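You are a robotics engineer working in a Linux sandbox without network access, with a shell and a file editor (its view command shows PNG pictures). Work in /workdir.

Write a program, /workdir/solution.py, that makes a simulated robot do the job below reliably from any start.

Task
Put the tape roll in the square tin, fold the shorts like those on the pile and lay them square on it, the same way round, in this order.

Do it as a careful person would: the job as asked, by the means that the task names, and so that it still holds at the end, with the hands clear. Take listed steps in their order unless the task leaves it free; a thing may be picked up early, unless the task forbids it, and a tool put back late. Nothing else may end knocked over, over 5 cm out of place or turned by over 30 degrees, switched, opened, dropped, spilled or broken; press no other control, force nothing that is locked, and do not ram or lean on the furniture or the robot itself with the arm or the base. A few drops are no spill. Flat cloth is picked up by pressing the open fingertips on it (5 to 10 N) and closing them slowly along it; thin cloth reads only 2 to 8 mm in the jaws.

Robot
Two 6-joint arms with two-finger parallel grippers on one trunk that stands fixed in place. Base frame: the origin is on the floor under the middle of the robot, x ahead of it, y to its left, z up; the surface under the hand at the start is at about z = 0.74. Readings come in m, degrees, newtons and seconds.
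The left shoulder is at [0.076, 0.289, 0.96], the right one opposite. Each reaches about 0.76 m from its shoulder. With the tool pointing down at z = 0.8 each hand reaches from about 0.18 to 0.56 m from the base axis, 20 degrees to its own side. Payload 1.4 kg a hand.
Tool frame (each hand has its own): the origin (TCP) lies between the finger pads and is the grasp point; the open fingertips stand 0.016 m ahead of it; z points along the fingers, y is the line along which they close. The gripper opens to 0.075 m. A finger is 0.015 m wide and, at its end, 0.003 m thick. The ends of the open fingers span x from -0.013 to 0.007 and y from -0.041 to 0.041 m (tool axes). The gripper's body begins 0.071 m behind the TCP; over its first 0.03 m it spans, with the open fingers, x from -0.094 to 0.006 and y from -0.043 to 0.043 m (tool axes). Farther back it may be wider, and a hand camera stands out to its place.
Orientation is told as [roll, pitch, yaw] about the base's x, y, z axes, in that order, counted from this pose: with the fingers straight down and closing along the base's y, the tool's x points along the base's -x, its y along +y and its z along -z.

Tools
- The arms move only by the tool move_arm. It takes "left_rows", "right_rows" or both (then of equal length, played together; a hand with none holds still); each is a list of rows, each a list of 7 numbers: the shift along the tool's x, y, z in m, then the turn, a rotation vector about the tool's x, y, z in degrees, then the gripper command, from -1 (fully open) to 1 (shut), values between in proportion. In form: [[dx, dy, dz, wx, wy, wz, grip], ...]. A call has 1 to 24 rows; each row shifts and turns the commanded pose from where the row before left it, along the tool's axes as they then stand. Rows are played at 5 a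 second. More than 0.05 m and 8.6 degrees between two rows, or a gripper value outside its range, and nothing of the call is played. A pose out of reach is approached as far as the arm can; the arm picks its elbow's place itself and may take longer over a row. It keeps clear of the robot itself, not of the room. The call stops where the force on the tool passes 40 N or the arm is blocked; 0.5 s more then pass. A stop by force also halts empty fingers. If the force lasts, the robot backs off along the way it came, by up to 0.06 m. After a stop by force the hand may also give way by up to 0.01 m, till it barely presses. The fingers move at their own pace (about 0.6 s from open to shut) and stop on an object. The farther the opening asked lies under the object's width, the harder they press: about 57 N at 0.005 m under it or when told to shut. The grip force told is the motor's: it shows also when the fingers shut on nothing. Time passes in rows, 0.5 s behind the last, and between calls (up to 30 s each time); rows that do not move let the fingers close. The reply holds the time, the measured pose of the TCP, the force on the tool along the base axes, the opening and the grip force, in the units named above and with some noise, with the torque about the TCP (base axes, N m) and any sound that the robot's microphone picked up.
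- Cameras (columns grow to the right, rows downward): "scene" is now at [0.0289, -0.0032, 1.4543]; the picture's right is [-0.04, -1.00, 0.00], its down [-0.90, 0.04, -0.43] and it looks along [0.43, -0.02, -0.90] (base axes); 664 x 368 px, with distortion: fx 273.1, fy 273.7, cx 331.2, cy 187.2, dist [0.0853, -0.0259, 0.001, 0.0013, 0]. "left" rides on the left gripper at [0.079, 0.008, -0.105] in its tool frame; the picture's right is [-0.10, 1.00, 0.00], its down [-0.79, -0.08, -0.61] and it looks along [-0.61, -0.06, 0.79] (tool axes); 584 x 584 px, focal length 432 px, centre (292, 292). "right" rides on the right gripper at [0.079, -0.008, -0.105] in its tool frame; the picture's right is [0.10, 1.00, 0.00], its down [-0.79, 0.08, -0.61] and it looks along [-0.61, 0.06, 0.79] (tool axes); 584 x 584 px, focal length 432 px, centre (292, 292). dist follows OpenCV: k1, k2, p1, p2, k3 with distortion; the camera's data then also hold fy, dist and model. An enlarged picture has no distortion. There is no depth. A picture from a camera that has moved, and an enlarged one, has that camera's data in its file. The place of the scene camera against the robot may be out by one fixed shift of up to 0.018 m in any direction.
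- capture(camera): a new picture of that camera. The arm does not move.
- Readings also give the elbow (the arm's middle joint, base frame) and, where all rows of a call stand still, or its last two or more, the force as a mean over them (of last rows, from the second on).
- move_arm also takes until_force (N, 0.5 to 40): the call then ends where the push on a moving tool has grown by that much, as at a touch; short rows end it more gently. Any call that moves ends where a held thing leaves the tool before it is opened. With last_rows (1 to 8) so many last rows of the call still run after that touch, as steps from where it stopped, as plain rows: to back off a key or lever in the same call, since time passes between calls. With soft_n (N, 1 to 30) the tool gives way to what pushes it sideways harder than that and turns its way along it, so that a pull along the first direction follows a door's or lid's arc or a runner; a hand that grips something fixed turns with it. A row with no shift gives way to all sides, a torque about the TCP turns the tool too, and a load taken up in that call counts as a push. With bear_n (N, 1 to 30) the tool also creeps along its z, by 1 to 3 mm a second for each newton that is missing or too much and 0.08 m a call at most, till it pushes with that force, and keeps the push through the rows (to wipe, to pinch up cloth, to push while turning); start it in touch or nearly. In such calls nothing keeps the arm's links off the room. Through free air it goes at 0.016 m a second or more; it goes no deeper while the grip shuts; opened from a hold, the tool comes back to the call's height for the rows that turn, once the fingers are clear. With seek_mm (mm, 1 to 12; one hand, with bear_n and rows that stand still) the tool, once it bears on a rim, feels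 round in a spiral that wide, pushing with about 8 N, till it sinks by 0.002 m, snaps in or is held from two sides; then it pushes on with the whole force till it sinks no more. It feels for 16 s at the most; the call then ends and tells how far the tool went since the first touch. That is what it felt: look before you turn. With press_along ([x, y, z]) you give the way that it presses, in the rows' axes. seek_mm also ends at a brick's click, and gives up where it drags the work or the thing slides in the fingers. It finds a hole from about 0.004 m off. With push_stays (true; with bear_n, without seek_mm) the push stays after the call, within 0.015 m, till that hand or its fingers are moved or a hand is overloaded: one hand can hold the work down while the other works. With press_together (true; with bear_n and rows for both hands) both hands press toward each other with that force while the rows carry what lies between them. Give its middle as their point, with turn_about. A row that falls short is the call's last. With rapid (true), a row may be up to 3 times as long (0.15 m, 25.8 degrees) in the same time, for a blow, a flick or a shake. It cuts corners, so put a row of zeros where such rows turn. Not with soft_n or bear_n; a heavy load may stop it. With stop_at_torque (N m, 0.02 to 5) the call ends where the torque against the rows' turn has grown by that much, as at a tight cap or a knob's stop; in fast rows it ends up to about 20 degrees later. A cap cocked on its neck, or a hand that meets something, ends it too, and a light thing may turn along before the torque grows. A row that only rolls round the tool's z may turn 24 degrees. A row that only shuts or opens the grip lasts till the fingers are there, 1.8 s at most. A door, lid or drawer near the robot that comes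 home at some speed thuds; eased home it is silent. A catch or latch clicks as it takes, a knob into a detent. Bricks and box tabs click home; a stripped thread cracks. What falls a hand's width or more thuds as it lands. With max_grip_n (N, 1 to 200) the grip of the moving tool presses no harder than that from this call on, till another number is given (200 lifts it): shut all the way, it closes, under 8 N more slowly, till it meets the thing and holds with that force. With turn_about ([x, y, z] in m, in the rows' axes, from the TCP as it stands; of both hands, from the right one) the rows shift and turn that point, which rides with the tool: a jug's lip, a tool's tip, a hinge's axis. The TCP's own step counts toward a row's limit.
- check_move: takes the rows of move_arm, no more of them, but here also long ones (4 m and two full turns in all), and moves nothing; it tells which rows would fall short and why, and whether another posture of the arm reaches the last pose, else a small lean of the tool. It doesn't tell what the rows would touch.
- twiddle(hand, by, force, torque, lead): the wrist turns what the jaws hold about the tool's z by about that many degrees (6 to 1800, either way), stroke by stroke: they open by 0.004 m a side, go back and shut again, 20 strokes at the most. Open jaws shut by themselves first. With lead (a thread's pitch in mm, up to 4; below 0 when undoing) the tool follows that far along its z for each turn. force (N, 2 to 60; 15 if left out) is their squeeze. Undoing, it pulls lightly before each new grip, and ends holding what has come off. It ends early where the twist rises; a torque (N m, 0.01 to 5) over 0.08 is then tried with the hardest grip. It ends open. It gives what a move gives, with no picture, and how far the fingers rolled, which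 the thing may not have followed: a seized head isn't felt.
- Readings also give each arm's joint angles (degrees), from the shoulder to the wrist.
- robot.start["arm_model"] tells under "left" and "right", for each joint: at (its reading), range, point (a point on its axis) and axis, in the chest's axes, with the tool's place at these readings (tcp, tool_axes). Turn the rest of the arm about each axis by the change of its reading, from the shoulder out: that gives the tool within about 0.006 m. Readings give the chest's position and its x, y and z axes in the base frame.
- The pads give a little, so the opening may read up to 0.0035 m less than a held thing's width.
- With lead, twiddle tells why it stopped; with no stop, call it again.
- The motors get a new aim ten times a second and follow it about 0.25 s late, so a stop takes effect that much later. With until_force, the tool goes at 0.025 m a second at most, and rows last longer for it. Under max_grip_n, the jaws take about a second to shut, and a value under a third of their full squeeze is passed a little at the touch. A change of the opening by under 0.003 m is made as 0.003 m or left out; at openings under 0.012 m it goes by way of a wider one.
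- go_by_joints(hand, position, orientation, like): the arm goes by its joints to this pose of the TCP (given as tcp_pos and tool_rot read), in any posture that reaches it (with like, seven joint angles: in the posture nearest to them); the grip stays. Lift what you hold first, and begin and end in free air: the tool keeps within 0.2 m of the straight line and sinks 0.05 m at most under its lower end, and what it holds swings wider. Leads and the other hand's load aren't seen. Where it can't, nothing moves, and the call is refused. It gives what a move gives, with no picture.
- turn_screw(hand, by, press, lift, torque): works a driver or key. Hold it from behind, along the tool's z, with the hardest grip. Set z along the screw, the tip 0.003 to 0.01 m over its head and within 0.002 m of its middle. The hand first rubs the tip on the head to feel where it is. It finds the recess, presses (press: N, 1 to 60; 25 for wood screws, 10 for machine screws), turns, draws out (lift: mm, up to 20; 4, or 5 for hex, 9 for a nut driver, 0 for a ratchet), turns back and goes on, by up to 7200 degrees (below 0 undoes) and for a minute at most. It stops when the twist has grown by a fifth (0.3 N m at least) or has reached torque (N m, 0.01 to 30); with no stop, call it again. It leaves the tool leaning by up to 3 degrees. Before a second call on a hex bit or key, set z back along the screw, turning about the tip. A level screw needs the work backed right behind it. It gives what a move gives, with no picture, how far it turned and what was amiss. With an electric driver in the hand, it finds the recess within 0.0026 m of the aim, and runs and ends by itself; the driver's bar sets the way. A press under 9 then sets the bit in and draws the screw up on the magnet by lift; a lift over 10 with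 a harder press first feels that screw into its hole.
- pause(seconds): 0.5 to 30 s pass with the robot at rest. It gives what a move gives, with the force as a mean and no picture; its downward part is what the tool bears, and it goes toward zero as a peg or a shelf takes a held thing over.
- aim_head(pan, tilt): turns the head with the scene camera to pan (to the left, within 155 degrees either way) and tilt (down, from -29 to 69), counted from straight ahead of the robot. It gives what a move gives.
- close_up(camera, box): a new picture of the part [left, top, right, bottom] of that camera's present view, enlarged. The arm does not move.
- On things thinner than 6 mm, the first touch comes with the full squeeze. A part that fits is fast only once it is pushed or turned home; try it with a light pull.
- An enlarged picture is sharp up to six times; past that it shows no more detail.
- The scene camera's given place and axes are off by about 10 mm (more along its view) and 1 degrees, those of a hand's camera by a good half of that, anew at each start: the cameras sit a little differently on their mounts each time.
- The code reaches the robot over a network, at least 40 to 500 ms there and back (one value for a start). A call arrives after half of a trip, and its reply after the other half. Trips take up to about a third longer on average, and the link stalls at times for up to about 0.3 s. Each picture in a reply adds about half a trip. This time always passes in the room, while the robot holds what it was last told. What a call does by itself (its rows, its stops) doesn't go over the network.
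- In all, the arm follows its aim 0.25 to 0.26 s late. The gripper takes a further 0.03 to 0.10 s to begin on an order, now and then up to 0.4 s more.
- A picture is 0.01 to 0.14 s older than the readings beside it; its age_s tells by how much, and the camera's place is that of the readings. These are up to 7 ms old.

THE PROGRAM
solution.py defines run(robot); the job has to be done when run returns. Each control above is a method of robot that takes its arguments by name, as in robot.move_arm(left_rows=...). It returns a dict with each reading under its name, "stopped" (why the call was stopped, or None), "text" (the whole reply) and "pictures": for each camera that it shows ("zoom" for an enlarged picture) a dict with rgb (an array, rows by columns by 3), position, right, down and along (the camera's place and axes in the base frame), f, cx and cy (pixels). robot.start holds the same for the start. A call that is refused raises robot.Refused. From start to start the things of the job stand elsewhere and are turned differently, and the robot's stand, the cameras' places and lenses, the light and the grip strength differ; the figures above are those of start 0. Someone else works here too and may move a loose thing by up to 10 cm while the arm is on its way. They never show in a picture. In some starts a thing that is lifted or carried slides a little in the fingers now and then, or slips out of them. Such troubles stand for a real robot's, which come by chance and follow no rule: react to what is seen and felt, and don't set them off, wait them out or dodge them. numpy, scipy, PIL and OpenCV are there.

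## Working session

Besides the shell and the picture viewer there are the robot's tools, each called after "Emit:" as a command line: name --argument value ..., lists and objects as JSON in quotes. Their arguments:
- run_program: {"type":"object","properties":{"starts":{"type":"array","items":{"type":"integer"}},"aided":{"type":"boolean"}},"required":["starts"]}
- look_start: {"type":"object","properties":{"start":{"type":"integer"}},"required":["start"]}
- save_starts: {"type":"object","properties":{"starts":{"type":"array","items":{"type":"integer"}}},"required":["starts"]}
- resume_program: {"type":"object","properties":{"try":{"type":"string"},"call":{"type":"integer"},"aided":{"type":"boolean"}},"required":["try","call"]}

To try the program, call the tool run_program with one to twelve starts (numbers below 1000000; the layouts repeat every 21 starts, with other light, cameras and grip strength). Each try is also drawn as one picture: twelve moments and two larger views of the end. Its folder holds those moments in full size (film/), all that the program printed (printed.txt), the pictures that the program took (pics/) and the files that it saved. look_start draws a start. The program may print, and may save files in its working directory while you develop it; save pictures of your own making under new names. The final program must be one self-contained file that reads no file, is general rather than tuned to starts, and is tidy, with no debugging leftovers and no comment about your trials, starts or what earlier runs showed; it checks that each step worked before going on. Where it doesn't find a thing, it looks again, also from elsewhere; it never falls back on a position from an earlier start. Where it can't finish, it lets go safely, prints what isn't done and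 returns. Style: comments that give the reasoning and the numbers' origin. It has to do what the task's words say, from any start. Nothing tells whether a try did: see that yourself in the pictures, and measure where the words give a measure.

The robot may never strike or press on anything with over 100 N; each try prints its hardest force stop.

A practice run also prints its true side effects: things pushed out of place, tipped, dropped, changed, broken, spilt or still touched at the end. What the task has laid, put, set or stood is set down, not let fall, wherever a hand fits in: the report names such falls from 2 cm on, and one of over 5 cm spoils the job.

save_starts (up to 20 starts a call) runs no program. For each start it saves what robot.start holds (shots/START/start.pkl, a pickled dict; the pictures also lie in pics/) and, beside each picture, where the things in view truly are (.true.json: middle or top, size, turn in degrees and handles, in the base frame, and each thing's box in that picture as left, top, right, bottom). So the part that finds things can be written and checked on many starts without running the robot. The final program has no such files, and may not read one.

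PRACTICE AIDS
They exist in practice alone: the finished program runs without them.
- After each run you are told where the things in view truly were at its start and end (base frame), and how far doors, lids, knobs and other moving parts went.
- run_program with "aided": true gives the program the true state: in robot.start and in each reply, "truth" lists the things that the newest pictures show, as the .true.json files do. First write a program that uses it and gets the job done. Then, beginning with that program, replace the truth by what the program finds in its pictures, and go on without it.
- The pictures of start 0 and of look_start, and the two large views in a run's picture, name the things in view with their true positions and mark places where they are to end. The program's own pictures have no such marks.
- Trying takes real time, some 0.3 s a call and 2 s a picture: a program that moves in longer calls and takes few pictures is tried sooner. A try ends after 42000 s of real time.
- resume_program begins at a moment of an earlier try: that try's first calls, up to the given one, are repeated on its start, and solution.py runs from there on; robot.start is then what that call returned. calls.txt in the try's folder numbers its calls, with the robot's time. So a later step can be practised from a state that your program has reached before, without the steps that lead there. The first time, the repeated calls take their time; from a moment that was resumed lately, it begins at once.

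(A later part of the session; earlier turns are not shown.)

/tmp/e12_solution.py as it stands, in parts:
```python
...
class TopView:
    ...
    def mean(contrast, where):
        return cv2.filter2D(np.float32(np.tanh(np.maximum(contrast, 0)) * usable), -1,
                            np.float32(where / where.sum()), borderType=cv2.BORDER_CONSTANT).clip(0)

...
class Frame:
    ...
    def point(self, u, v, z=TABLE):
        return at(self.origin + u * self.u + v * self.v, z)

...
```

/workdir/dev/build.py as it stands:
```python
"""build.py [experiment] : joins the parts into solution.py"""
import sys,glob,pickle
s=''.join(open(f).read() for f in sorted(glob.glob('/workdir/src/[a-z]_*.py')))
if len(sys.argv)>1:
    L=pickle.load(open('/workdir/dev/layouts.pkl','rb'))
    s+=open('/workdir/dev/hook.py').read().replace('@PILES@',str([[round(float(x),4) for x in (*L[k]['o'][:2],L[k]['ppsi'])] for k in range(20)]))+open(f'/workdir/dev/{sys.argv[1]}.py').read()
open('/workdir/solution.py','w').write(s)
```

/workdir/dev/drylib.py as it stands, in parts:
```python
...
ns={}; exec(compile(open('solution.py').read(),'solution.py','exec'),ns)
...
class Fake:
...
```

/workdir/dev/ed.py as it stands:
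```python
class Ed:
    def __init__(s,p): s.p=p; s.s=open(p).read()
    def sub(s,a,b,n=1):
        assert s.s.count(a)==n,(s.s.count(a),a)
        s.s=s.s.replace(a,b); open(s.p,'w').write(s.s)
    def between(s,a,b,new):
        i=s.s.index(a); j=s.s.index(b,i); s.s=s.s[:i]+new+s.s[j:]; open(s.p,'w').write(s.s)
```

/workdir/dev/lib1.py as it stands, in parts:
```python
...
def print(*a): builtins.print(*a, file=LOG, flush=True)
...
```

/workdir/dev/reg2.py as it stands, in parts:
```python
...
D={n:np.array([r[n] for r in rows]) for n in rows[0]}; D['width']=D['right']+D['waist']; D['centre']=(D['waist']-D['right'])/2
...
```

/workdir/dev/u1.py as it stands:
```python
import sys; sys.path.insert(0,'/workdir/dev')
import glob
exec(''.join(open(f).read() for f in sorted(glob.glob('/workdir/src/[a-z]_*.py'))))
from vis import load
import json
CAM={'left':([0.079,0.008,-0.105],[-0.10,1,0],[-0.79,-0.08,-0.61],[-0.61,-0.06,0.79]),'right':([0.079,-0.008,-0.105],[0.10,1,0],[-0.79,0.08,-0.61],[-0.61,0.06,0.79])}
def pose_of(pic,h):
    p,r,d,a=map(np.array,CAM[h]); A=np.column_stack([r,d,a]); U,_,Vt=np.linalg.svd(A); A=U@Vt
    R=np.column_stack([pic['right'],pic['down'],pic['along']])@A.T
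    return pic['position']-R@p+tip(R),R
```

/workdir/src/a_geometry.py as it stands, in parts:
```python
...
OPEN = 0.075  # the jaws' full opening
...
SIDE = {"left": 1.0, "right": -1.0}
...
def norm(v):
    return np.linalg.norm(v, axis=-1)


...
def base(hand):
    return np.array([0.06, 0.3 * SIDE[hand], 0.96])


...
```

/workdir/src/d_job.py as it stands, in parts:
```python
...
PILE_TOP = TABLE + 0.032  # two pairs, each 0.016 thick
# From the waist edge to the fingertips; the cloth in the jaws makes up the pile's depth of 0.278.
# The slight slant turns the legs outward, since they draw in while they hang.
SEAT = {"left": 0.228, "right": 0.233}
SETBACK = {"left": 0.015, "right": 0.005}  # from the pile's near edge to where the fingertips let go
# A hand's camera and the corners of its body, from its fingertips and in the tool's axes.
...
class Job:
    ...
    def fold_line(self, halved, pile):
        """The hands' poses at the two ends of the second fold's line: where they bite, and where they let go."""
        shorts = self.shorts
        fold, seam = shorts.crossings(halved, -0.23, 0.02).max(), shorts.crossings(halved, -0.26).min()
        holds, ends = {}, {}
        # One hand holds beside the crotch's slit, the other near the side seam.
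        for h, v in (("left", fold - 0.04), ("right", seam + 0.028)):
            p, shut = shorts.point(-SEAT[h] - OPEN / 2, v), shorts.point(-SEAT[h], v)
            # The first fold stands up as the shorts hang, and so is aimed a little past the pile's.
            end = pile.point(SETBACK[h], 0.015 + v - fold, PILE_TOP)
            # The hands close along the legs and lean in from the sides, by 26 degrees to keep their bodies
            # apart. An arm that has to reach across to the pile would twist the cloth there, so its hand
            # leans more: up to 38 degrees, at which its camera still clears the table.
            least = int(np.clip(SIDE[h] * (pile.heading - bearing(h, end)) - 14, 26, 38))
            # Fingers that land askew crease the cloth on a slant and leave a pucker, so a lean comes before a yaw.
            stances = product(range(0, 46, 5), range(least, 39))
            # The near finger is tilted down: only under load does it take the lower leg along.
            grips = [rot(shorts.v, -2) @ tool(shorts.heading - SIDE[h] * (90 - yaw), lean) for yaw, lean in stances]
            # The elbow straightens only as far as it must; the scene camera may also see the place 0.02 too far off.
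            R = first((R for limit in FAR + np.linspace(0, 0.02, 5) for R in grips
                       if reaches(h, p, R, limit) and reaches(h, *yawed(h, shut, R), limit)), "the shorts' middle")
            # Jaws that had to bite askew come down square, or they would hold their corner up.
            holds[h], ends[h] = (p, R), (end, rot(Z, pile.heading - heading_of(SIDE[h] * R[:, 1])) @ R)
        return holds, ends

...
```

```bash
cd /workdir && cat dev/reg2.py && python dev/reg2.py 091,092,093,094,095,103 | tail -80; cat dev/final.py
```

```text
src=open('/workdir/dev/final.py').read(); exec(src[:src.index('ims=[]')].replace("; print('layout',k,'pile from pictures')",""))
S=pickle.load(open('dev/plan1.pkl','rb'))
rows=[]
for r in sys.argv[1].split(','):
    for line in open(f'dev/end_{r}.txt'):
        s,rest=line.split(' ',1); k=int(s)%21; c,h=P[k]; F=Frame(None,at(c,0),h); u,v=F.coordinates(np.array(eval(rest)))
        o=F.point(-0.13,0.11)
        rows.append(dict(k=k,right=100*(-v.min()-.1585),waist=100*((v[2]+v[3])/2+0.19-.1585),px=c[0],py=c[1],ph=h,sx=(S[k]['start'][0]+S[k]['end'][0])/2,ex=S[k]['end'][0],sy=S[k]['end'][1],sh=S[k]['heading'],
             dh=h-S[k]['heading'],bl=h-bearing('left',o),br=h-bearing('right',F.point(-0.13,-0.11)),dl=norm((o-base('left'))[:2]),bear=heading_of(c)))
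D={n:np.array([r[n] for r in rows]) for n in rows[0]}; D['width']=D['right']+D['waist']; D['centre']=(D['waist']-D['right'])/2
from itertools import combinations
feats='px py ph sx ex sy sh dh bl br dl bear'.split()
for t in ('right','waist','width','centre'):
    y=D[t]; res=[]
    for n in (0,1,2):
        for f in combinations(feats,n):
            X=np.c_[np.ones(len(y)),*[D[a]-D[a].mean() for a in f]]; e=np.zeros(len(y))
            for k in set(D['k']):
                m=D['k']==k; e[m]=y[m]-X[m]@np.linalg.lstsq(X[~m],y[~m],rcond=None)[0]
            res.append((n,round(float(np.sqrt((e**2).mean())),2),f,np.linalg.lstsq(X,y,rcond=None)[0].round(3).tolist()))
    within=np.sqrt(sum(((y[D['k']==k]-y[D['k']==k].mean())**2).sum() for k in set(D['k']))/(len(y)-21))
    print(t,'within',within.round(2))
    for n in (0,1,2): print('  ',sorted(r[1:] for r in res if r[0]==n)[:3])
print({a:D[a].mean().round(3).item() for a in feats})
for k in sorted(set(D['k']),key=lambda k:D['bear'][D['k']==k][0]):
    m=D['k']==k; print(k,*[f"{a} {D[a][m][0]:.2f}" for a in ('px','py','ph','ex','sy','sh','bear')],'width',D['width'][m].round(1),'centre',D['centre'][m].mean().round(1))
right within 0.88
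   [(1.21, (), [-0.253])]
   [(1.0, ('ex',), [-0.253, -13.645]), (1.02, ('bear',), [-0.253, -0.09]), (1.02, ('px',), [-0.253, -8.891])]
   [(0.98, ('py', 'bear'), [-0.253, 17.239, -0.253]), (0.99, ('ex', 'sy'), [-0.253, -10.893, -4.654]), (1.0, ('ex', 'bear'), [-0.253, -8.511, -0.043])]
waist within 0.78
   [(0.94, (), [-0.659])]
   [(0.93, ('sy',), [-0.659, -4.405]), (0.94, ('bear',), [-0.659, -0.024]), (0.94, ('py',), [-0.659, -2.787])]
   [(0.93, ('dh', 'bear'), [-0.659, -0.028, -0.041]), (0.93, ('ph', 'sy'), [-0.659, -0.021, -5.085]), (0.93, ('px', 'bear'), [-0.659, 6.618, -0.081])]
width within 1.33
   [(1.83, (), [-0.912])]
   [(1.64, ('ex',), [-0.912, -16.562]), (1.65, ('bear',), [-0.912, -0.113]), (1.67, ('sy',), [-0.912, -15.297])]
   [(1.62, ('ex', 'sy'), [-0.912, -11.363, -8.79]), (1.63, ('ex', 'dl'), [-0.912, -18.87, 11.273]), (1.66, ('ex', 'bear'), [-0.912, -8.693, -0.065])]
centre within 0.49
   [(0.58, (), [-0.203])]
   [(0.5, ('px',), [-0.203, 4.143]), (0.52, ('ex',), [-0.203, 5.364]), (0.53, ('bear',), [-0.203, 0.033])]
   [(0.49, ('py', 'bear'), [-0.203, -12.571, 0.152]), (0.5, ('px', 'bl'), [-0.203, 3.534, -0.005]), (0.5, ('px', 'br'), [-0.203, 3.64, -0.004])]
{'px': 0.613, 'py': -0.268, 'ph': 3.784, 'sx': 0.313, 'ex': 0.3, 'sy': -0.062, 'sh': -1.754, 'dh': 5.538, 'bl': 52.04, 'br': 15.812, 'dl': 0.634, 'bear': -23.97}
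15 px 0.56 py -0.39 ph 5.00 ex 0.29 sy -0.12 sh -12.72 bear -34.59 width [-2.4  0.3 -1.7] centre -0.3
9 px 0.51 py -0.34 ph 11.00 ex 0.25 sy -0.12 sh -2.89 bear -33.87 width [-0.7  1.4 -0.5  1.3  1.1  2.3  0.7] centre -0.7
16 px 0.54 py -0.32 ph -3.00 ex 0.26 sy -0.12 sh -5.05 bear -30.53 width [-0.2  0.8  0.5 -0.2] centre -0.5
20 px 0.55 py -0.31 ph -2.00 ex 0.24 sy -0.10 sh -5.29 bear -29.33 width [1.  0.6 0.5 1.7 0.9 1.3] centre -0.4
3 px 0.60 py -0.32 ph 3.00 ex 0.25 sy -0.10 sh -3.19 bear -27.97 width [ 0.1  0.  -2.8 -3.4  0.4] centre -0.2
2 px 0.55 py -0.28 ph 0.00 ex 0.26 sy -0.02 sh -12.58 bear -27.31 width [ 1.8 -2.5  0.3] centre -0.9
17 px 0.57 py -0.28 ph 1.00 ex 0.26 sy -0.03 sh -8.24 bear -26.44 width [-0.3 -0.5 -2.1] centre -0.5
0 px 0.68 py -0.32 ph 2.00 ex 0.34 sy -0.09 sh -2.21 bear -25.50 width [ 0.8 -0.3  0.9] centre 0.5
6 px 0.68 py -0.32 ph 16.00 ex 0.36 sy -0.13 sh 1.73 bear -25.31 width [-2.9  1.1] centre 0.3
13 px 0.61 py -0.28 ph 21.00 ex 0.29 sy -0.10 sh 5.42 bear -24.73 width [-3.2 -1.2 -2.6 -3.3] centre -0.4
18 px 0.63 py -0.28 ph 7.00 ex 0.29 sy -0.07 sh -0.63 bear -24.15 width [1.6 1.8 0.6] centre -0.1
14 px 0.63 py -0.26 ph 10.52 ex 0.35 sy -0.06 sh -0.05 bear -22.49 width [-1.5  0.8 -2.4] centre -0.3
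10 px 0.62 py -0.25 ph 6.00 ex 0.32 sy -0.02 sh -1.71 bear -21.74 width [-3.6 -0.1] centre -0.3
5 px 0.58 py -0.23 ph -14.00 ex 0.27 sy -0.01 sh -1.69 bear -21.29 width [-2.5  0.4] centre 0.3
1 px 0.62 py -0.23 ph 0.00 ex 0.33 sy -0.03 sh -2.60 bear -20.24 width [-2.6 -4.3 -2.8 -1.7 -2.8] centre -0.3
4 px 0.67 py -0.22 ph -12.00 ex 0.32 sy -0.01 sh -3.64 bear -18.38 width [-2.8 -1.2  0.3 -3.2] centre 0.2
12 px 0.74 py -0.23 ph -15.10 ex 0.39 sy -0.05 sh 4.76 bear -17.20 width [-3.  -1.9] centre 0.2
11 px 0.62 py -0.18 ph 12.16 ex 0.33 sy 0.02 sh 1.89 bear -16.45 width [-3.7 -3.9 -1.  -3.5] centre 0.2
7 px 0.73 py -0.14 ph 10.96 ex 0.39 sy 0.02 sh 10.31 bear -10.68 width [-2.6 -1.2] centre 0.3
19 px 0.78 py -0.11 ph 3.28 ex 0.39 sy 0.01 sh 5.16 bear -8.11 width [-3.4 -2.2  0.4] centre 0.4
8 px 0.75 py -0.09 ph 12.84 ex 0.37 sy 0.01 sh 13.55 bear -6.57 width [-1.6 -1. ] centre -0.4
"""final.py : true corners against the pile's true rectangle, and top views of the narrow ones, registered on their true corners"""
exec(open('/workdir/dev/u1.py').read())
import pickle
L=pickle.load(open('dev/layouts.pkl','rb')); P={20:([0.55,-0.309],-2.0)}
for k in range(20):
    for f in glob.glob(f'shots/{k}/**/*.true.json',recursive=True):
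        for t in json.load(open(f))['things']:
            if t['name']=='folded work shorts' and t['centre'][2]>0.76: P[k]=t['centre'][:2],t['yaw']+90
    if k not in P: P[k]=Frame(None,at(L[k]['o'],0),L[k]['ppsi']).point(0.131,-0.1505)[:2],L[k]['ppsi']; print('layout',k,'pile from pictures')
ims=[]
for run,fn in [(r,f'dev/end_{r}.txt') for r in sys.argv[1].split(',')]:
    for line in open(fn):
        s,rest=line.split(' ',1); c,h=P[int(s)%21]; F=Frame(None,at(c,0),h); C=np.array(eval(rest)); u,v=F.coordinates(C)
        print(s,'out past the pile (cm): right %.1f  far %.1f  waist left %.1f'%(100*(-v.min()-.1585),100*(u.max()-.139),100*(v[4]-.1585)))
        if s in sys.argv[1:]:
            sc=sorted(glob.glob(f'runs/{run}_start{s}/pics/*scene.png')); first=load(sc[1])
            _,rise,turn=fit_pattern(max(cloths(moved(first,0),*FLAT),key=lambda c:c.area)); turn=camera_axes(first)@turn
            fix=lambda p: moved(p,rise*Z,turn@camera_axes(p),p['position'])
            f=pile_frame(min(cloths(fix(first),*PILED),key=lambda c:c.area)); res=0.0007
            B,A=np.meshgrid(np.arange(0.04,-0.35,-res),np.arange(0.31,-0.04,-res)); W=f.point(0,0,0.780)+A[...,None]*f.u+B[...,None]*f.v
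            pic=fix(load(sc[-1])); im=cv2.remap(pic['rgb'],np.float32(project(pic,W)),None,cv2.INTER_CUBIC)
            im=np.clip(im*(190/np.median(im[...,2][blue(im)>0])),0,255).astype(np.uint8)
            for cm in range(-34,4):
                x=int((0.04-cm/100)/res)
                for y in (170,400): cv2.line(im,(x,y),(x,y+(12 if cm%5==0 else 5)),(255,0,0),1)
                if cm%5==0: cv2.putText(im,str(-cm),(x-8,165),0,0.4,(255,0,0),1)
            cv2.putText(im,s,(3,14),0,0.5,(255,0,0),2); ims.append(im)
if ims: cv2.imwrite('m1.png',np.vstack([np.hstack(ims[i:i+3]) for i in range(0,len(ims),3)])[...,::-1])
```

```bash
cd /workdir && sed -n 265,325p src/d_job.py; cat src/b_arms.py
```

```text
        self.arms.go({"right": (at(start, over[2]), R, 0)})
        if not self.holds_tape() or not self.arms.go({"right": (over, Q, 0)}, step=0.025):
            return
        if self.centre_over(tin_middle, 0.012) and self.holds_tape() and self.lower_to(TABLE + 0.005):
            self.rest = {}

    # ---- the shorts

    def hover(self, poses, way, opening):
        self.approach({h: (p + 0.04 * Z, R, opening) for h, (p, R) in poses.items()}, way)

    def pinch(self, poses, opening, forces, slide=0.0):
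        """Presses the open fingertips on the cloth, shuts them slowly, and gives the poses that the hands came to.

        The hands shift by `slide` as the jaws shut, and turn as well where they wouldn't reach that far.
        """
        heights = 0.03, 0.02, 0.013  # ever slower toward the touch
        self.arms.play({h: [(p + z * Z, R, opening) for z in heights] for h, (p, R) in poses.items()}, cloth=True)
        self.rest.update({h: (p + slide + 0.03 * Z, R) for h, (p, R) in poses.items()})
        widths = [*np.linspace(opening, 0.013, 15), 0.006, 0]
        # At long reach, drag and the joints' friction can add up to a stop by force; the bite then goes on lighter.
        for share in (1, 0.7):
            stages = [(share * press, 0, widths[0]) for press in (0, 0.1, 0.25, 0.5, 0.75, 1, 1)]
            stages += [(share, (widths[0] - w) / opening * slide, w) for w in widths]
            if self.arms.play({h: [(*pressing(h, *yawed(h, p + slid, R), press * forces[h]), w)
                                   for press, slid, w in stages] for h, (p, R) in poses.items()}, cloth=True):
                break
            poses = {h: (at(self.arms.pose(h)[0], p[2]), R) for h, (p, R) in poses.items()}
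            widths = [w for w in widths if all(w <= self.arms.aim[h][2] for h in poses)]
        reached = {h: self.arms.pose(h) for h in poses}
        self.arms.play({h: [(*pose, 0)] for h, pose in reached.items()}, cloth=True)  # ends the press
        return reached

    def unpinch(self, points, opening):
        """Undoes a pinch that began at these points: the opening fingers smooth the ridge out again, and lift off."""
        paths = {}
        for h, point in points.items():
            p, R = self.arms.pose(h)
            back = (point - p) @ R[:, 1] * at(R[:, 1], 0)
            paths[h] = [(*pressing(h, p + t * back, R, 5), t * opening) for t in np.linspace(0, 1, 8)]
            paths[h] += [(p + back + z * Z, R, opening) for z in (0, 0.012, 0.025, 0.035)]
        self.arms.play(paths, cloth=True)

    def fold_in_half(self):
        """Lays the left leg on the right one, by its outer edge 0.07 above the hem; the waist follows."""
        flat, pile = self.garments(FLAT)
        if flat.area < 3 * pile.area:  # spread out, they cover about three and a half times as much
            raise Failed("the shorts don't lie spread out")
        self.shorts = shorts = fit_pattern(flat)[0]
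        garments = with_hems(flat, shorts), pile
        u = shorts.coordinates(garments[0].outline)[0].min() + 0.07
        half = np.ptp(shorts.crossings(garments[0], u)) / 2 - 0.012
        start, end = shorts.point(u, half), shorts.point(u - 0.007, 0.010 - half)  # the free cloth trails a little
        # The jaws straddle the edge, tilted so that the finger on the cloth touches first.
        grips = (rot(shorts.u, -3) @ tool(shorts.heading, lean) for lean in range(0, 45, 3))
        R = first((R for R in grips if reaches("left", start - 0.02 * Z, R)), "the left hem")
        # Near the robot the fingertips lean toward it, to keep the camera 0.03 off the plate: a degree gains 0.004.
        Q = leaned("left", [end - 0.06 * shorts.v], rot(shorts.v, overhang(end - 0.03 * shorts.u, R) / 0.004) @ R)
        # Ten degrees of added lean, be it ahead or across, land the leg 0.009 farther ahead.
        end -= 0.05 * (Q - R)[:, 2] @ (shorts.u - shorts.v) * shorts.u
        way, offset = -0.04 * (shorts.v + Z), {"left": 0.04 * Z - 0.028 * shorts.u}


# -------------------------------------------------------------------- motion

class Arms:
    """Plays paths given in the base frame. A waypoint is (point, R, opening)."""

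    def __init__(self, robot):
        self.robot = robot
        self.reply = robot.pause(seconds=0.5)
        self.aim = {h: (*self.pose(h), OPEN if self.width(h) > 0.06 else 0.0) for h in SIDE}

    def pose(self, hand):
        R = Rotation.from_euler("xyz", self.reply[hand + "_tool_rot"], degrees=True).as_matrix() @ DOWN
        return self.reply[hand + "_tcp_pos"] + tip(R), R

    def width(self, hand):
        return self.reply[hand + "_width"]

    def rows(self, paths, speed):
        """Cuts the paths into steps within move_arm's 0.05 m and 8.6 degrees: [(index, {hand: (row, waypoint)})]."""
        steps, last = [], dict(self.aim)
        for index, goals in enumerate(zip(*paths.values())):
            legs = {h: (last[h], goal) for h, goal in zip(paths, goals)}
            count = 1 + int(max(max(norm(q - tip(Q) - p + tip(R)) / 0.0495, norm(turn_between(R, Q)) / 8.5)
                                for (p, R, _), (q, Q, _) in legs.values()) / speed)
            for t in np.arange(1, count + 1) / count:
                step = {}
                for h, ((p, R, _), (q, Q, opening)) in legs.items():
                    way, before, S = q - tip(Q) - p + tip(R), last[h][1], slerp(R, Q, t)
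                    last[h] = (p - tip(R) + t * way + tip(S), S, opening)
                    row = [*before.T @ way / count, *turn_between(before, S), np.clip(1 - 2 * opening / OPEN, -1, 1)]
                    step[h] = ([round(float(x), 6) for x in row], last[h])
                steps.append((index, step))
        return steps

    def play(self, paths, cloth=False, **options):
        """Plays the hands' paths together and tells whether they ran to their end.

        Cloth that settles in the jaws is reported as having left them, so with
        cloth such a stop is played through; the caller checks the opening. So is
        a row that falls short by no more than the soft arms miss their aim anyway.
        """
        def eased(hand, point, R, opening):
            """A waypoint just out of reach would end the call, so it is turned, or drawn in, till it is within."""
            for short in np.arange(0, 0.08, 0.005):
                nearer = point - short * axes(bearing(hand, point))[0]
                Q = stretched(hand, nearer, R, FULL)
                if Q is not None:
                    return nearer, Q, opening
            return point, R, opening

        paths = {h: [eased(h, *w) for w in path] for h, path in paths.items()}
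        for _ in range(12):
            steps = self.rows(paths, 3 if options.get("rapid") else 1)
            batch = steps[:24]
            self.reply = self.robot.move_arm(**{h + "_rows": [s[h][0] for _, s in batch] for h in paths}, **options)
            stopped = self.reply["stopped"]
            stop = stopped or " ".join(line for line in self.reply["text"].splitlines() if "out of reach" in line)
            row = re.search(r"row (\d+)", stop)
            played = min(int(row.group(1)) if row else 1, len(batch)) if stop else len(batch)
            index, step = batch[played - 1]
            self.aim.update({h: step[h][1] for h in paths})
            if stop:
                # After a stop the rows count from where the arms are, also those of an arm that stood still.
                for h in SIDE if stopped else paths:
                    self.aim[h] = *self.pose(h), self.aim[h][2]
            if stopped:
                if not (cloth and "left the tool" in stop):
                    return False
            elif np.any(np.float64(re.findall(r"short by ([\d.]+) m and ([\d.]+)", stop) or 0) > (0.012, 5)):
                return False
            elif played == len(steps):
                return True
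            else:
                index = steps[played][0]
            paths = {h: path[index:] for h, path in paths.items()}
        return False

    def go(self, goals, step=0.04, **options):
        """Straight lines to a waypoint for each hand, in rows of the given length."""
        count = 1 + int(max(norm(goal[0] - self.aim[h][0]) for h, goal in goals.items()) / step)
        return self.play({h: [(self.aim[h][0] + t * (p - self.aim[h][0]), slerp(self.aim[h][1], R, t), opening)
                              for t in np.arange(1, count + 1) / count]
                          for h, (p, R, opening) in goals.items()}, **options)

    def shift(self, hands, by, **options):
        return self.go({h: (self.aim[h][0] + by, *self.aim[h][1:]) for h in hands}, **options)

    def grip(self, hands, *openings, **options):
        return self.play({h: [(*self.aim[h][:2], w) for w in openings] for h in hands}, **options)

    def travel(self, goals):
        """A quick way through free air. Even steps of the joints keep within their ranges."""
        ends = {h: (joints(h, *self.aim[h][:2])[0], joints(h, *goal[:2])[0]) for h, goal in goals.items()}
        pace = [9, 11, 15, 18, 18, 22]  # degrees a row: the more a joint carries, the slower it goes
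        count = 1 + int(max(np.max(abs(b - a) / pace) for a, b in ends.values()))
        paths = {h: [] for h in goals}
        for h, (a, b) in ends.items():
            start, end = self.aim[h][0], goals[h][0]
            for t in np.arange(1, count) / count:
                q = a + t * (b - a)
                arch = min(0.06, 0.3 * norm((end - start)[:2])) * np.sin(np.pi * t)
                while pose_at(h, q)[0][2] < min(start[2] + t * (end[2] - start[2]) + arch, 0.92) and q[1] > LOWEST[1]:
                    q[1] -= 1
                paths[h].append((*pose_at(h, q), goals[h][2]))
            paths[h].append(goals[h])
        return self.play(paths, rapid=True)

    def park(self):
        """Swings the open hands up and outward, out of the scene camera's view of the table."""
        goals = {h: (at(base(h) + 0.3 * axes(75 * SIDE[h])[0], 0.99), tool(75 * SIDE[h], 10), OPEN) for h in SIDE}
        goals = {h: goal for h, goal in goals.items() if norm(goal[0] - self.aim[h][0]) > 0.02}
        if goals and not self.travel(goals):
            for h in goals:
                self.shift([h], 0.05 * Z)
                self.travel({h: goals[h]})
```

```bash
cd /workdir && cat dev/dry10.py | head -60; grep -n "def base" -A6 src/a_geometry.py src/b_arms.py; grep -n "SEAT" src/*.py
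```

```text
exec(open('/workdir/dev/drylib.py').read())
import io,contextlib
for k in map(int,sys.argv[1:]):
    out=[]
    for a in range(0,360,45):
        SH=0.022*ns['axes'](a)[0]; ns['find_tape']=ft; F=Fake(k); pic=F.r['pictures']['scene']; pic['position']=np.array(pic['position'])+SH
        b=io.StringIO()
        with contextlib.redirect_stdout(b): ns['run'](F)
        if b.getvalue() or F.bad: out.append((a,b.getvalue().split('Reason')[-1].strip(),len(F.bad)))
    print(k,out,flush=True)
src/a_geometry.py:100:def base(hand):
src/a_geometry.py-101-    return np.array([0.06, 0.3 * SIDE[hand], 0.96])
src/a_geometry.py-102-
src/a_geometry.py-103-
src/a_geometry.py-104-def bearing(hand, point):
src/a_geometry.py-105-    return heading_of(point - base(hand))
src/a_geometry.py-106-
src/d_job.py:11:SEAT = {"left": 0.228, "right": 0.233}
src/d_job.py:360:            p, shut = shorts.point(-SEAT[h] - OPEN / 2, v), shorts.point(-SEAT[h], v)
```

```bash
cd /workdir && cat > /tmp/e.py <<'EOF'
exec(open('dev/ed.py').read())
e=Ed('src/d_job.py')
e.sub('''# From the waist edge to the fingertips; the cloth in the jaws makes up the pile's depth of 0.278.
# The slight slant turns the legs outward, since they draw in while they hang.
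SEAT = {"left": 0.228, "right": 0.233}
''','''SEAT = 0.2305  # from the waist edge to the fingertips; the cloth in the jaws makes up the pile's depth of 0.278
''')
e.sub('''        holds, ends = {}, {}
        # One hand holds''','''        # A slight slant turns the legs outward, since they draw in as they are taken up: the more so, the farther
        # the right arm reaches out for its bite.
        slant = 0.006 + 0.055 * (norm((shorts.point(-SEAT, seam) - base("right"))[:2]) - 0.46)
        print("SLANT", round(slant, 4), round(norm((shorts.point(-SEAT, seam) - base("right"))[:2]), 3))
        holds, ends = {}, {}
        # One hand holds''')
e.sub('''            p, shut = shorts.point(-SEAT[h] - OPEN / 2, v), shorts.point(-SEAT[h], v)
''','''            shut = shorts.point(SIDE[h] * slant / 2 - SEAT, v)
            p = shut - OPEN / 2 * shorts.u
''')
EOF
python /tmp/e.py && python dev/build.py && cat > /tmp/d.py <<'EOF'
exec(open('/workdir/dev/drylib.py').read())
for k in map(int,sys.argv[1:]):
    SH=np.zeros(3); ns['find_tape']=ft; F=Fake(k); print(k,end=' '); ns['run'](F)
EOF
nproc; for k in "0 1 2 3 4" "5 6 7 8 9" "10 11 12 13 14" "15 16 17 18 19"; do python /tmp/d.py $k > /tmp/o_${k%% *}.txt 2>&1 & done; wait; cat /tmp/o_0.txt /tmp/o_5.txt /tmp/o_10.txt /tmp/o_15.txt
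```

```text
2
0 SLANT 0.0084 0.503
1 SLANT 0.0097 0.528
2 SLANT 0.0058 0.455
3 SLANT 0.0027 0.4
4 SLANT 0.0095 0.523
5 SLANT 0.0074 0.485
6 SLANT 0.0095 0.523
7 SLANT 0.015 0.623
8 SLANT 0.0136 0.599
9 SLANT 0.0029 0.403
10 SLANT 0.0087 0.509
11 SLANT 0.0111 0.552
12 SLANT 0.0124 0.576
13 SLANT 0.0055 0.45
14 SLANT 0.0095 0.523
15 SLANT 0.0039 0.422
16 SLANT 0.0029 0.404
17 SLANT 0.0047 0.437
18 SLANT 0.0054 0.45
19 SLANT 0.0138 0.603
```

```bash
cd /workdir && cat > dev/reg3.py <<'EOF'
src=open('/workdir/dev/reg2.py').read(); exec(src[:src.index('from itertools')])
RE=dict(enumerate([.503,.528,.455,.4,.523,.485,.523,.623,.599,.403,.509,.552,.576,.45,.523,.422,.404,.437,.45,.603,.405]))
x=np.array([RE[k] for k in D['k']])
for t in ('right','waist','width'):
    A=np.c_[np.ones(len(x)),x-0.48]; c=np.linalg.lstsq(A,D[t],rcond=None)[0]; print(t,c.round(2),(D[t]-A@c).std().round(2))
for lo,hi in ((.39,.43),(.43,.49),(.49,.56),(.56,.7)):
    m=(x>=lo)&(x<hi); print(lo,hi,m.sum(),*[f"{t} {D[t][m].mean():.2f}±{D[t][m].std():.2f}" for t in ('right','waist','width')])
EOF
python dev/reg3.py 091,092,093,094,095,103
```

```text
right [-0.27 -9.91] 0.94
waist [-0.66 -2.44] 0.9
width [ -0.94 -12.35] 1.54
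0.39 0.43 25 right 0.52±0.96 waist -0.40±0.67 width 0.12±1.37
0.43 0.49 15 right -0.01±1.07 waist -0.77±0.96 width -0.78±1.76
0.49 0.56 23 right -0.92±0.95 waist -0.84±1.08 width -1.76±1.70
0.56 0.7 9 right -1.10±0.62 waist -0.73±0.81 width -1.83±1.09
```

```bash
cd /workdir && cat > /tmp/e.py <<'EOF'
exec(open('dev/ed.py').read())
e=Ed('src/d_job.py')
e.sub('''        slant = 0.006 + 0.055 * (norm((shorts.point(-SEAT, seam) - base("right"))[:2]) - 0.46)
        print("SLANT", round(slant, 4), round(norm((shorts.point(-SEAT, seam) - base("right"))[:2]), 3))
''','''        slant = np.interp(norm((shorts.point(-SEAT, seam) - base("right"))[:2]), [0.4, 0.55], [0.002, 0.011])
''')
EOF
python /tmp/e.py && python dev/build.py && awk 'length>120' solution.py | wc -l && grep -n "print" solution.py && python /tmp/d.py 0 7 && rm -rf old/src_108 && cp -r src old/src_108 && wc -l solution.py
```

```text
0
1205:        print(f"Not done: {'; '.join(steps)}. Reason: {reason}")
0 7 1205 solution.py
```

Emit:
run_program --starts '[425,426,427,428,429,430,431,432,433,434,435,436]'

```text
start 425: the program ran to its end; ended at 175 s after 86 calls; force stops 0; side effects: none; picture: runs/108_start425/film.png
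truly, at the start (base frame, m): tape roll middle [0.34, -0.171, 0.749], turned -3.0 degrees; tin top [0.303, -0.283, 0.744], turned -93.0 degrees; blue work shorts middle [0.451, 0.271, 0.743], its own corners (two of the hem, then the upper outer ends) [[0.228, 0.599, 0.747], [0.199, -0.035, 0.746], [0.683, 0.062, 0.747], [0.701, 0.454, 0.751]], the middle of its top edge [0.693, 0.26, 0.742], 100% lying open; square tin middle [0.303, -0.283, 0.755], turned -93.0 degrees; folded work shorts middle [0.58, -0.226, 0.764], turned -104.0 degrees; folded work shorts middle [0.576, -0.228, 0.748], turned -107.0 degrees
truly, at the end (base frame, m): tape roll middle [0.3, -0.28, 0.753], turned -33.0 degrees; tin top [0.303, -0.283, 0.744], turned -93.0 degrees; blue work shorts middle [0.572, -0.202, 0.782], its own corners (two of the hem, then the upper outer ends) [[0.572, -0.364, 0.773], [0.608, -0.362, 0.774], [0.715, -0.302, 0.776], [0.682, -0.303, 0.791]], the middle of its top edge [0.75, -0.128, 0.796], 31% lying open; front end shield middle [0.378, -0.837, 0.754], turned -93.0 degrees; square tin middle [0.303, -0.283, 0.755], turned -93.0 degrees

start 426: the program ran to its end; ended at 138 s after 95 calls; force stops 0; side effects: none; picture: runs/108_start426/film.png
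truly, at the start (base frame, m): tape roll middle [0.341, -0.273, 0.749], turned 86.0 degrees; tin top [0.435, -0.395, 0.744], turned -88.0 degrees; blue work shorts middle [0.534, 0.17, 0.743], its own corners (two of the hem, then the upper outer ends) [[0.283, 0.477, 0.747], [0.31, -0.157, 0.746], [0.784, -0.018, 0.747], [0.767, 0.375, 0.751]], the middle of its top edge [0.776, 0.18, 0.742], 100% lying open; square tin middle [0.435, -0.395, 0.755], turned -88.0 degrees; folded work shorts middle [0.683, -0.323, 0.764], turned -74.0 degrees; folded work shorts middle [0.68, -0.328, 0.748], turned -77.0 degrees
truly, at the end (base frame, m): tape roll middle [0.438, -0.393, 0.753], turned 56.0 degrees; tin top [0.435, -0.395, 0.744], turned -88.0 degrees; blue work shorts middle [0.666, -0.306, 0.782], its own corners (two of the hem, then the upper outer ends) [[0.771, -0.42, 0.774], [0.782, -0.449, 0.77], [0.835, -0.323, 0.773], [0.803, -0.345, 0.786]], the middle of its top edge [0.78, -0.159, 0.797], 31% lying open; square tin middle [0.435, -0.395, 0.755], turned -88.0 degrees

start 427: the program ran to its end; ended at 156 s after 85 calls; force stops 0; side effects: none; picture: runs/108_start427/film.png
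truly, at the start (base frame, m): tape roll middle [0.437, -0.116, 0.749], turned -74.0 degrees; tin top [0.491, -0.24, 0.744], turned -80.0 degrees; blue work shorts middle [0.512, 0.333, 0.743], its own corners (two of the hem, then the upper outer ends) [[0.22, 0.602, 0.747], [0.334, -0.022, 0.746], [0.785, 0.181, 0.747], [0.713, 0.568, 0.751]], the middle of its top edge [0.749, 0.376, 0.742], 100% lying open; square tin middle [0.491, -0.24, 0.755], turned -80.0 degrees
truly, at the end (base frame, m): tape roll middle [0.493, -0.239, 0.753], turned -79.0 degrees; tin top [0.491, -0.24, 0.744], turned -80.0 degrees; blue work shorts middle [0.704, -0.118, 0.781], its own corners (two of the hem, then the upper outer ends) [[0.806, -0.287, 0.769], [0.823, -0.284, 0.784], [0.863, -0.126, 0.775], [0.847, -0.133, 0.79]], the middle of its top edge [0.802, 0.052, 0.793], 32% lying open

start 428: the program ran to its end; ended at 141 s after 87 calls; force stops 0; side effects: none; picture: runs/108_start428/film.png
truly, at the start (base frame, m): tape roll middle [0.397, -0.055, 0.749], turned 12.0 degrees; tin top [0.491, -0.241, 0.744], turned -76.0 degrees; blue work shorts middle [0.477, 0.333, 0.743], its own corners (two of the hem, then the upper outer ends) [[0.17, 0.584, 0.747], [0.322, -0.032, 0.746], [0.759, 0.198, 0.747], [0.665, 0.579, 0.751]], the middle of its top edge [0.712, 0.39, 0.742], 100% lying open; square tin middle [0.491, -0.241, 0.755], turned -76.0 degrees
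truly, at the end (base frame, m): tape roll middle [0.49, -0.241, 0.753], turned -26.0 degrees; tin top [0.491, -0.241, 0.744], turned -76.0 degrees; blue work shorts middle [0.725, -0.068, 0.781], its own corners (two of the hem, then the upper outer ends) [[0.822, -0.228, 0.774], [0.845, -0.214, 0.786], [0.889, -0.095, 0.776], [0.87, -0.097, 0.789]], the middle of its top edge [0.843, 0.09, 0.792], 31% lying open

start 429: the program ran to its end; ended at 97 s after 67 calls; force stops 0; side effects: none; picture: runs/108_start429/film.png
truly, at the start (base frame, m): tape roll middle [0.24, -0.218, 0.749], turned -35.0 degrees; tin top [0.25, -0.324, 0.744], turned -4.0 degrees; blue work shorts middle [0.425, 0.165, 0.743], its own corners (two of the hem, then the upper outer ends) [[0.2, 0.491, 0.747], [0.174, -0.143, 0.746], [0.658, -0.043, 0.747], [0.673, 0.349, 0.751]], the middle of its top edge [0.666, 0.155, 0.742], 100% lying open; square tin middle [0.25, -0.324, 0.755], turned -4.0 degrees; folded work shorts middle [0.508, -0.341, 0.764], turned -79.0 degrees; folded work shorts middle [0.504, -0.346, 0.748], turned -81.0 degrees
truly, at the end (base frame, m): tape roll middle [0.257, -0.326, 0.753], turned -75.0 degrees; tin top [0.25, -0.324, 0.744], turned -4.0 degrees; blue work shorts middle [0.419, 0.032, 0.745], its own corners (two of the hem, then the upper outer ends) [[0.178, -0.13, 0.754], [0.174, -0.143, 0.743], [0.658, -0.044, 0.745], [0.657, -0.02, 0.756]], the middle of its top edge [0.666, 0.154, 0.748], 52% lying open; square tin middle [0.25, -0.324, 0.755], turned -4.0 degrees
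Not done: fold one leg of the shorts over the other; fold the shorts across and lay them square on the pile. Reason: the shorts don't lie spread out

start 430: the program ran to its end; ended at 166 s after 93 calls; force stops 0; side effects: none; picture: runs/108_start430/film.png
truly, at the start (base frame, m): tape roll middle [0.368, -0.15, 0.749], turned -148.0 degrees; tin top [0.363, -0.29, 0.744], turned -92.0 degrees; blue work shorts middle [0.509, 0.264, 0.743], its own corners (two of the hem, then the upper outer ends) [[0.284, 0.591, 0.747], [0.258, -0.043, 0.746], [0.742, 0.056, 0.747], [0.757, 0.449, 0.751]], the middle of its top edge [0.75, 0.254, 0.742], 100% lying open; square tin middle [0.363, -0.29, 0.755], turned -92.0 degrees; folded work shorts middle [0.617, -0.246, 0.764], turned -84.0 degrees; folded work shorts middle [0.612, -0.254, 0.748], turned -86.0 degrees
truly, at the end (base frame, m): tape roll middle [0.362, -0.292, 0.753], turned -132.0 degrees; tin top [0.363, -0.29, 0.744], turned -92.0 degrees; blue work shorts middle [0.597, -0.235, 0.781], its own corners (two of the hem, then the upper outer ends) [[0.679, -0.397, 0.773], [0.692, -0.409, 0.779], [0.765, -0.273, 0.774], [0.743, -0.258, 0.792]], the middle of its top edge [0.72, -0.08, 0.779], 32% lying open; square tin middle [0.363, -0.29, 0.755], turned -92.0 degrees

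start 431: the program ran to its end; ended at 147 s after 87 calls; force stops 0; side effects: none; picture: runs/108_start431/film.png
truly, at the start (base frame, m): tape roll middle [0.395, -0.055, 0.749], turned 36.0 degrees; tin top [0.382, -0.251, 0.744], turned -89.0 degrees; blue work shorts middle [0.493, 0.312, 0.743], its own corners (two of the hem, then the upper outer ends) [[0.248, 0.623, 0.747], [0.262, -0.011, 0.746], [0.739, 0.119, 0.747], [0.73, 0.511, 0.751]], the middle of its top edge [0.735, 0.317, 0.742], 100% lying open; square tin middle [0.382, -0.251, 0.755], turned -89.0 degrees; folded work shorts middle [0.623, -0.182, 0.764], turned -78.0 degrees; folded work shorts middle [0.62, -0.189, 0.748], turned -81.0 degrees
truly, at the end (base frame, m): tape roll middle [0.383, -0.252, 0.753], turned 31.0 degrees; tin top [0.382, -0.251, 0.744], turned -89.0 degrees; blue work shorts middle [0.598, -0.164, 0.781], its own corners (two of the hem, then the upper outer ends) [[0.698, -0.301, 0.773], [0.711, -0.327, 0.779], [0.762, -0.191, 0.778], [0.739, -0.191, 0.792]], the middle of its top edge [0.714, -0.009, 0.791], 32% lying open

start 432: the program ran to its end; ended at 224 s after 163 calls; force stops 0; side effects: none; picture: runs/108_start432/film.png
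truly, at the start (base frame, m): tape roll middle [0.346, -0.155, 0.749], turned 104.0 degrees; tin top [0.469, -0.322, 0.744], turned -85.0 degrees; blue work shorts middle [0.543, 0.247, 0.743], its own corners (two of the hem, then the upper outer ends) [[0.278, 0.542, 0.747], [0.334, -0.09, 0.746], [0.801, 0.07, 0.747], [0.766, 0.462, 0.751]], the middle of its top edge [0.784, 0.268, 0.742], 100% lying open; square tin middle [0.469, -0.322, 0.755], turned -85.0 degrees
truly, at the end (base frame, m): tape roll middle [0.468, -0.317, 0.753], turned 38.0 degrees; tin top [0.469, -0.322, 0.744], turned -85.0 degrees; blue work shorts middle [0.549, 0.11, 0.746], its own corners (two of the hem, then the upper outer ends) [[0.328, -0.073, 0.761], [0.336, -0.09, 0.742], [0.797, 0.074, 0.746], [0.786, 0.082, 0.756]], the middle of its top edge [0.778, 0.263, 0.758], 51% lying open
Not done: fold the shorts across and lay them square on the pile. Reason: the hand cameras don't show the cloth where the scene camera saw it

start 433: the program ran to its end; ended at 187 s after 106 calls; force stops 0; side effects: none; picture: runs/108_start433/film.png
truly, at the start (base frame, m): tape roll middle [0.353, -0.149, 0.749], turned -175.0 degrees; tin top [0.352, -0.365, 0.744], turned -85.0 degrees; blue work shorts middle [0.431, 0.203, 0.743], its own corners (two of the hem, then the upper outer ends) [[0.169, 0.501, 0.747], [0.219, -0.132, 0.746], [0.688, 0.024, 0.747], [0.656, 0.416, 0.751]], the middle of its top edge [0.672, 0.222, 0.742], 100% lying open; square tin middle [0.352, -0.365, 0.755], turned -85.0 degrees; folded work shorts middle [0.61, -0.281, 0.764], turned -69.0 degrees; folded work shorts middle [0.605, -0.285, 0.748], turned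 -72.0 degrees
truly, at the end (base frame, m): tape roll middle [0.353, -0.37, 0.753], turned 139.0 degrees; tin top [0.354, -0.367, 0.744], turned -86.0 degrees; blue work shorts middle [0.586, -0.262, 0.782], its own corners (two of the hem, then the upper outer ends) [[0.724, -0.395, 0.774], [0.742, -0.362, 0.778], [0.738, -0.249, 0.776], [0.728, -0.275, 0.786]], the middle of its top edge [0.658, -0.096, 0.795], 31% lying open; square tin middle [0.354, -0.367, 0.755], turned -86.0 degrees

start 434: the program ran to its end; ended at 140 s after 87 calls; force stops 0; side effects: none; picture: runs/108_start434/film.png
truly, at the start (base frame, m): tape roll middle [0.359, -0.195, 0.749], turned -102.0 degrees; tin top [0.397, -0.326, 0.744], turned -90.0 degrees; blue work shorts middle [0.52, 0.234, 0.743], its own corners (two of the hem, then the upper outer ends) [[0.282, 0.551, 0.747], [0.282, -0.083, 0.746], [0.762, 0.035, 0.747], [0.761, 0.428, 0.751]], the middle of its top edge [0.762, 0.234, 0.742], 100% lying open; square tin middle [0.397, -0.326, 0.755], turned -90.0 degrees; folded work shorts middle [0.636, -0.265, 0.764], turned -80.0 degrees; folded work shorts middle [0.633, -0.272, 0.748], turned -82.0 degrees
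truly, at the end (base frame, m): tape roll middle [0.395, -0.326, 0.753], turned -106.0 degrees; tin top [0.397, -0.326, 0.744], turned -90.0 degrees; blue work shorts middle [0.615, -0.251, 0.782], its own corners (two of the hem, then the upper outer ends) [[0.71, -0.391, 0.773], [0.728, -0.405, 0.782], [0.774, -0.282, 0.775], [0.755, -0.286, 0.788]], the middle of its top edge [0.732, -0.099, 0.793], 31% lying open; square tin middle [0.397, -0.326, 0.755], turned -90.0 degrees

start 435: the program ran to its end; ended at 132 s after 84 calls; force stops 0; side effects: none; picture: runs/108_start435/film.png
truly, at the start (base frame, m): tape roll middle [0.337, -0.26, 0.749], turned 36.0 degrees; tin top [0.278, -0.398, 0.744], turned -103.0 degrees; blue work shorts middle [0.525, 0.119, 0.743], its own corners (two of the hem, then the upper outer ends) [[0.366, 0.482, 0.747], [0.221, -0.136, 0.746], [0.715, -0.129, 0.747], [0.804, 0.253, 0.751]], the middle of its top edge [0.761, 0.064, 0.742], 100% lying open; square tin middle [0.278, -0.398, 0.755], turned -103.0 degrees; folded work shorts middle [0.564, -0.389, 0.764], turned -85.0 degrees; folded work shorts middle [0.557, -0.39, 0.748], turned -88.0 degrees
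truly, at the end (base frame, m): tape roll middle [0.281, -0.399, 0.753], turned -27.0 degrees; tin top [0.278, -0.398, 0.744], turned -103.0 degrees; blue work shorts middle [0.543, -0.376, 0.781], its own corners (two of the hem, then the upper outer ends) [[0.624, -0.531, 0.773], [0.642, -0.534, 0.791], [0.7, -0.43, 0.776], [0.681, -0.421, 0.789]], the middle of its top edge [0.677, -0.236, 0.788], 31% lying open; square tin middle [0.278, -0.398, 0.755], turned -103.0 degrees

start 436: the program ran to its end; ended at 183 s after 97 calls; force stops 0; side effects: none; picture: runs/108_start436/film.png
truly, at the start (base frame, m): tape roll middle [0.304, -0.264, 0.749], turned 5.0 degrees; tin top [0.284, -0.401, 0.744], turned -94.0 degrees; blue work shorts middle [0.449, 0.148, 0.743], its own corners (two of the hem, then the upper outer ends) [[0.236, 0.483, 0.747], [0.188, -0.15, 0.746], [0.675, -0.068, 0.747], [0.704, 0.324, 0.751]], the middle of its top edge [0.69, 0.13, 0.742], 100% lying open; square tin middle [0.284, -0.401, 0.755], turned -94.0 degrees; folded work shorts middle [0.541, -0.319, 0.764], turned -93.0 degrees; folded work shorts middle [0.532, -0.333, 0.748], turned -96.0 degrees
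truly, at the end (base frame, m): tape roll middle [0.278, -0.401, 0.753], turned -68.0 degrees; tin top [0.284, -0.401, 0.744], turned -94.0 degrees; blue work shorts middle [0.517, -0.295, 0.78], its own corners (two of the hem, then the upper outer ends) [[0.561, -0.479, 0.774], [0.573, -0.473, 0.786], [0.686, -0.345, 0.775], [0.648, -0.367, 0.782]], the middle of its top edge [0.672, -0.179, 0.799], 33% lying open; square tin middle [0.284, -0.401, 0.755], turned -94.0 degrees
```

```bash
cd /workdir && cat > dev/end_108.txt <<'EOF'
425 [[0.572, -0.364, 0.773], [0.608, -0.362, 0.774], [0.715, -0.302, 0.776], [0.682, -0.303, 0.791],[0.75, -0.128, 0.796]]
426 [[0.771, -0.42, 0.774], [0.782, -0.449, 0.77], [0.835, -0.323, 0.773], [0.803, -0.345, 0.786],[0.78, -0.159, 0.797]]
427 [[0.806, -0.287, 0.769], [0.823, -0.284, 0.784], [0.863, -0.126, 0.775], [0.847, -0.133, 0.79],[0.802, 0.052, 0.793]]
428 [[0.822, -0.228, 0.774], [0.845, -0.214, 0.786], [0.889, -0.095, 0.776], [0.87, -0.097, 0.789],[0.843, 0.09, 0.792]]
430 [[0.679, -0.397, 0.773], [0.692, -0.409, 0.779], [0.765, -0.273, 0.774], [0.743, -0.258, 0.792],[0.72, -0.08, 0.779]]
431 [[0.698, -0.301, 0.773], [0.711, -0.327, 0.779], [0.762, -0.191, 0.778], [0.739, -0.191, 0.792],[0.714, -0.009, 0.791]]
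433 [[0.724, -0.395, 0.774], [0.742, -0.362, 0.778], [0.738, -0.249, 0.776], [0.728, -0.275, 0.786],[0.658, -0.096, 0.795]]
434 [[0.71, -0.391, 0.773], [0.728, -0.405, 0.782], [0.774, -0.282, 0.775], [0.755, -0.286, 0.788],[0.732, -0.099, 0.793]]
435 [[0.624, -0.531, 0.773], [0.642, -0.534, 0.791], [0.7, -0.43, 0.776], [0.681, -0.421, 0.789],[0.677, -0.236, 0.788]]
436 [[0.561, -0.479, 0.774], [0.573, -0.473, 0.786], [0.686, -0.345, 0.775], [0.648, -0.367, 0.782],[0.672, -0.179, 0.799]]
EOF
python dev/final.py 108; cat runs/108_start429/calls.txt | tail -32 | cut -c1-160; ls runs/108_start429/pics; ls runs/108_start432/pics | grep png | tr '\n' ' '
```

```text
layout 7 pile from pictures
layout 8 pile from pictures
layout 11 pile from pictures
layout 12 pile from pictures
layout 14 pile from pictures
layout 19 pile from pictures
425 out past the pile (cm): right -2.3  far 1.0  waist left -2.2
426 out past the pile (cm): right -1.0  far 0.7  waist left -2.8
427 out past the pile (cm): right 0.3  far -0.6  waist left 1.4
428 out past the pile (cm): right -0.4  far -0.3  waist left -0.8
430 out past the pile (cm): right 1.1  far 0.5  waist left -0.4
431 out past the pile (cm): right 0.1  far -0.4  waist left -0.7
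433 out past the pile (cm): right -1.1  far -0.8  waist left -0.3
434 out past the pile (cm): right -0.1  far -0.5  waist left -1.6
435 out past the pile (cm): right -0.7  far -0.7  waist left -1.6
436 out past the pile (cm): right 0.0  far 0.7  waist left -1.2
36 51.1 s move_arm
37 52.5 s move_arm
38 52.6 s capture
39 56.5 s move_arm
40 57.8 s move_arm
41 58.0 s capture
42 59.8 s move_arm
43 61.1 s move_arm
44 62.4 s move_arm
45 68.4 s move_arm
46 69.2 s move_arm
47 74.7 s move_arm
48 75.5 s move_arm
49 76.8 s move_arm
50 78.3 s move_arm
51 79.2 s move_arm
52 83.2 s move_arm
53 84.4 s aim_head
54 84.6 s capture
55 85.7 s move_arm
56 86.6 s move_arm
57 87.5 s move_arm
58 88.9 s aim_head
59 89.1 s capture
60 90.2 s move_arm
61 91.1 s move_arm
62 92.0 s move_arm
63 93.5 s aim_head
64 93.7 s capture
65 95.0 s move_arm
66 95.9 s move_arm
67 96.8 s move_arm
000_left.json
000_left.png
000_right.json
000_right.png
000_scene.json
000_scene.png
005_scene.json
005_scene.png
009_left.json
009_left.png
010_right.json
010_right.png
012_scene.json
012_scene.png
016_right.json
016_right.png
018_right.json
018_right.png
026_right.json
026_right.png
029_right.json
029_right.png
037_scene.json
037_scene.png
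038_scene.json
038_scene.png
042_left.json
042_left.png
045_left.json
045_left.png
049_left.json
049_left.png
066_scene.json
066_scene.png
071_scene.json
071_scene.png
076_scene.json
076_scene.png
000_left.png 000_right.png 000_scene.png 005_scene.png 008_left.png 010_right.png 012_scene.png 016_right.png 018_right.png 026_right.png 029_right.png 037_scene.png 038_scene.png 042_left.png 046_left.png 058_scene.png 059_scene.png 062_left.png 063_right.png 067_left.png 068_right.png 072_left.png 077_left.png 078_right.png 082_left.png 083_right.png 086_left.png 090_left.png 093_left.png 097_left.png 104_scene.png 107_left.png 108_right.png 112_left.png 113_right.png 116_left.png 120_left.png 124_left.png 125_right.png 129_left.png 130_right.png 133_left.png 137_left.png 140_left.png 143_left.png 150_scene.png 153_left.png 154_right.png 158_left.png 159_right.png 162_left.png 167_left.png 168_right.png 171_left.png 172_right.png 175_left.png 179_left.png 182_left.png 185_left.png 
```

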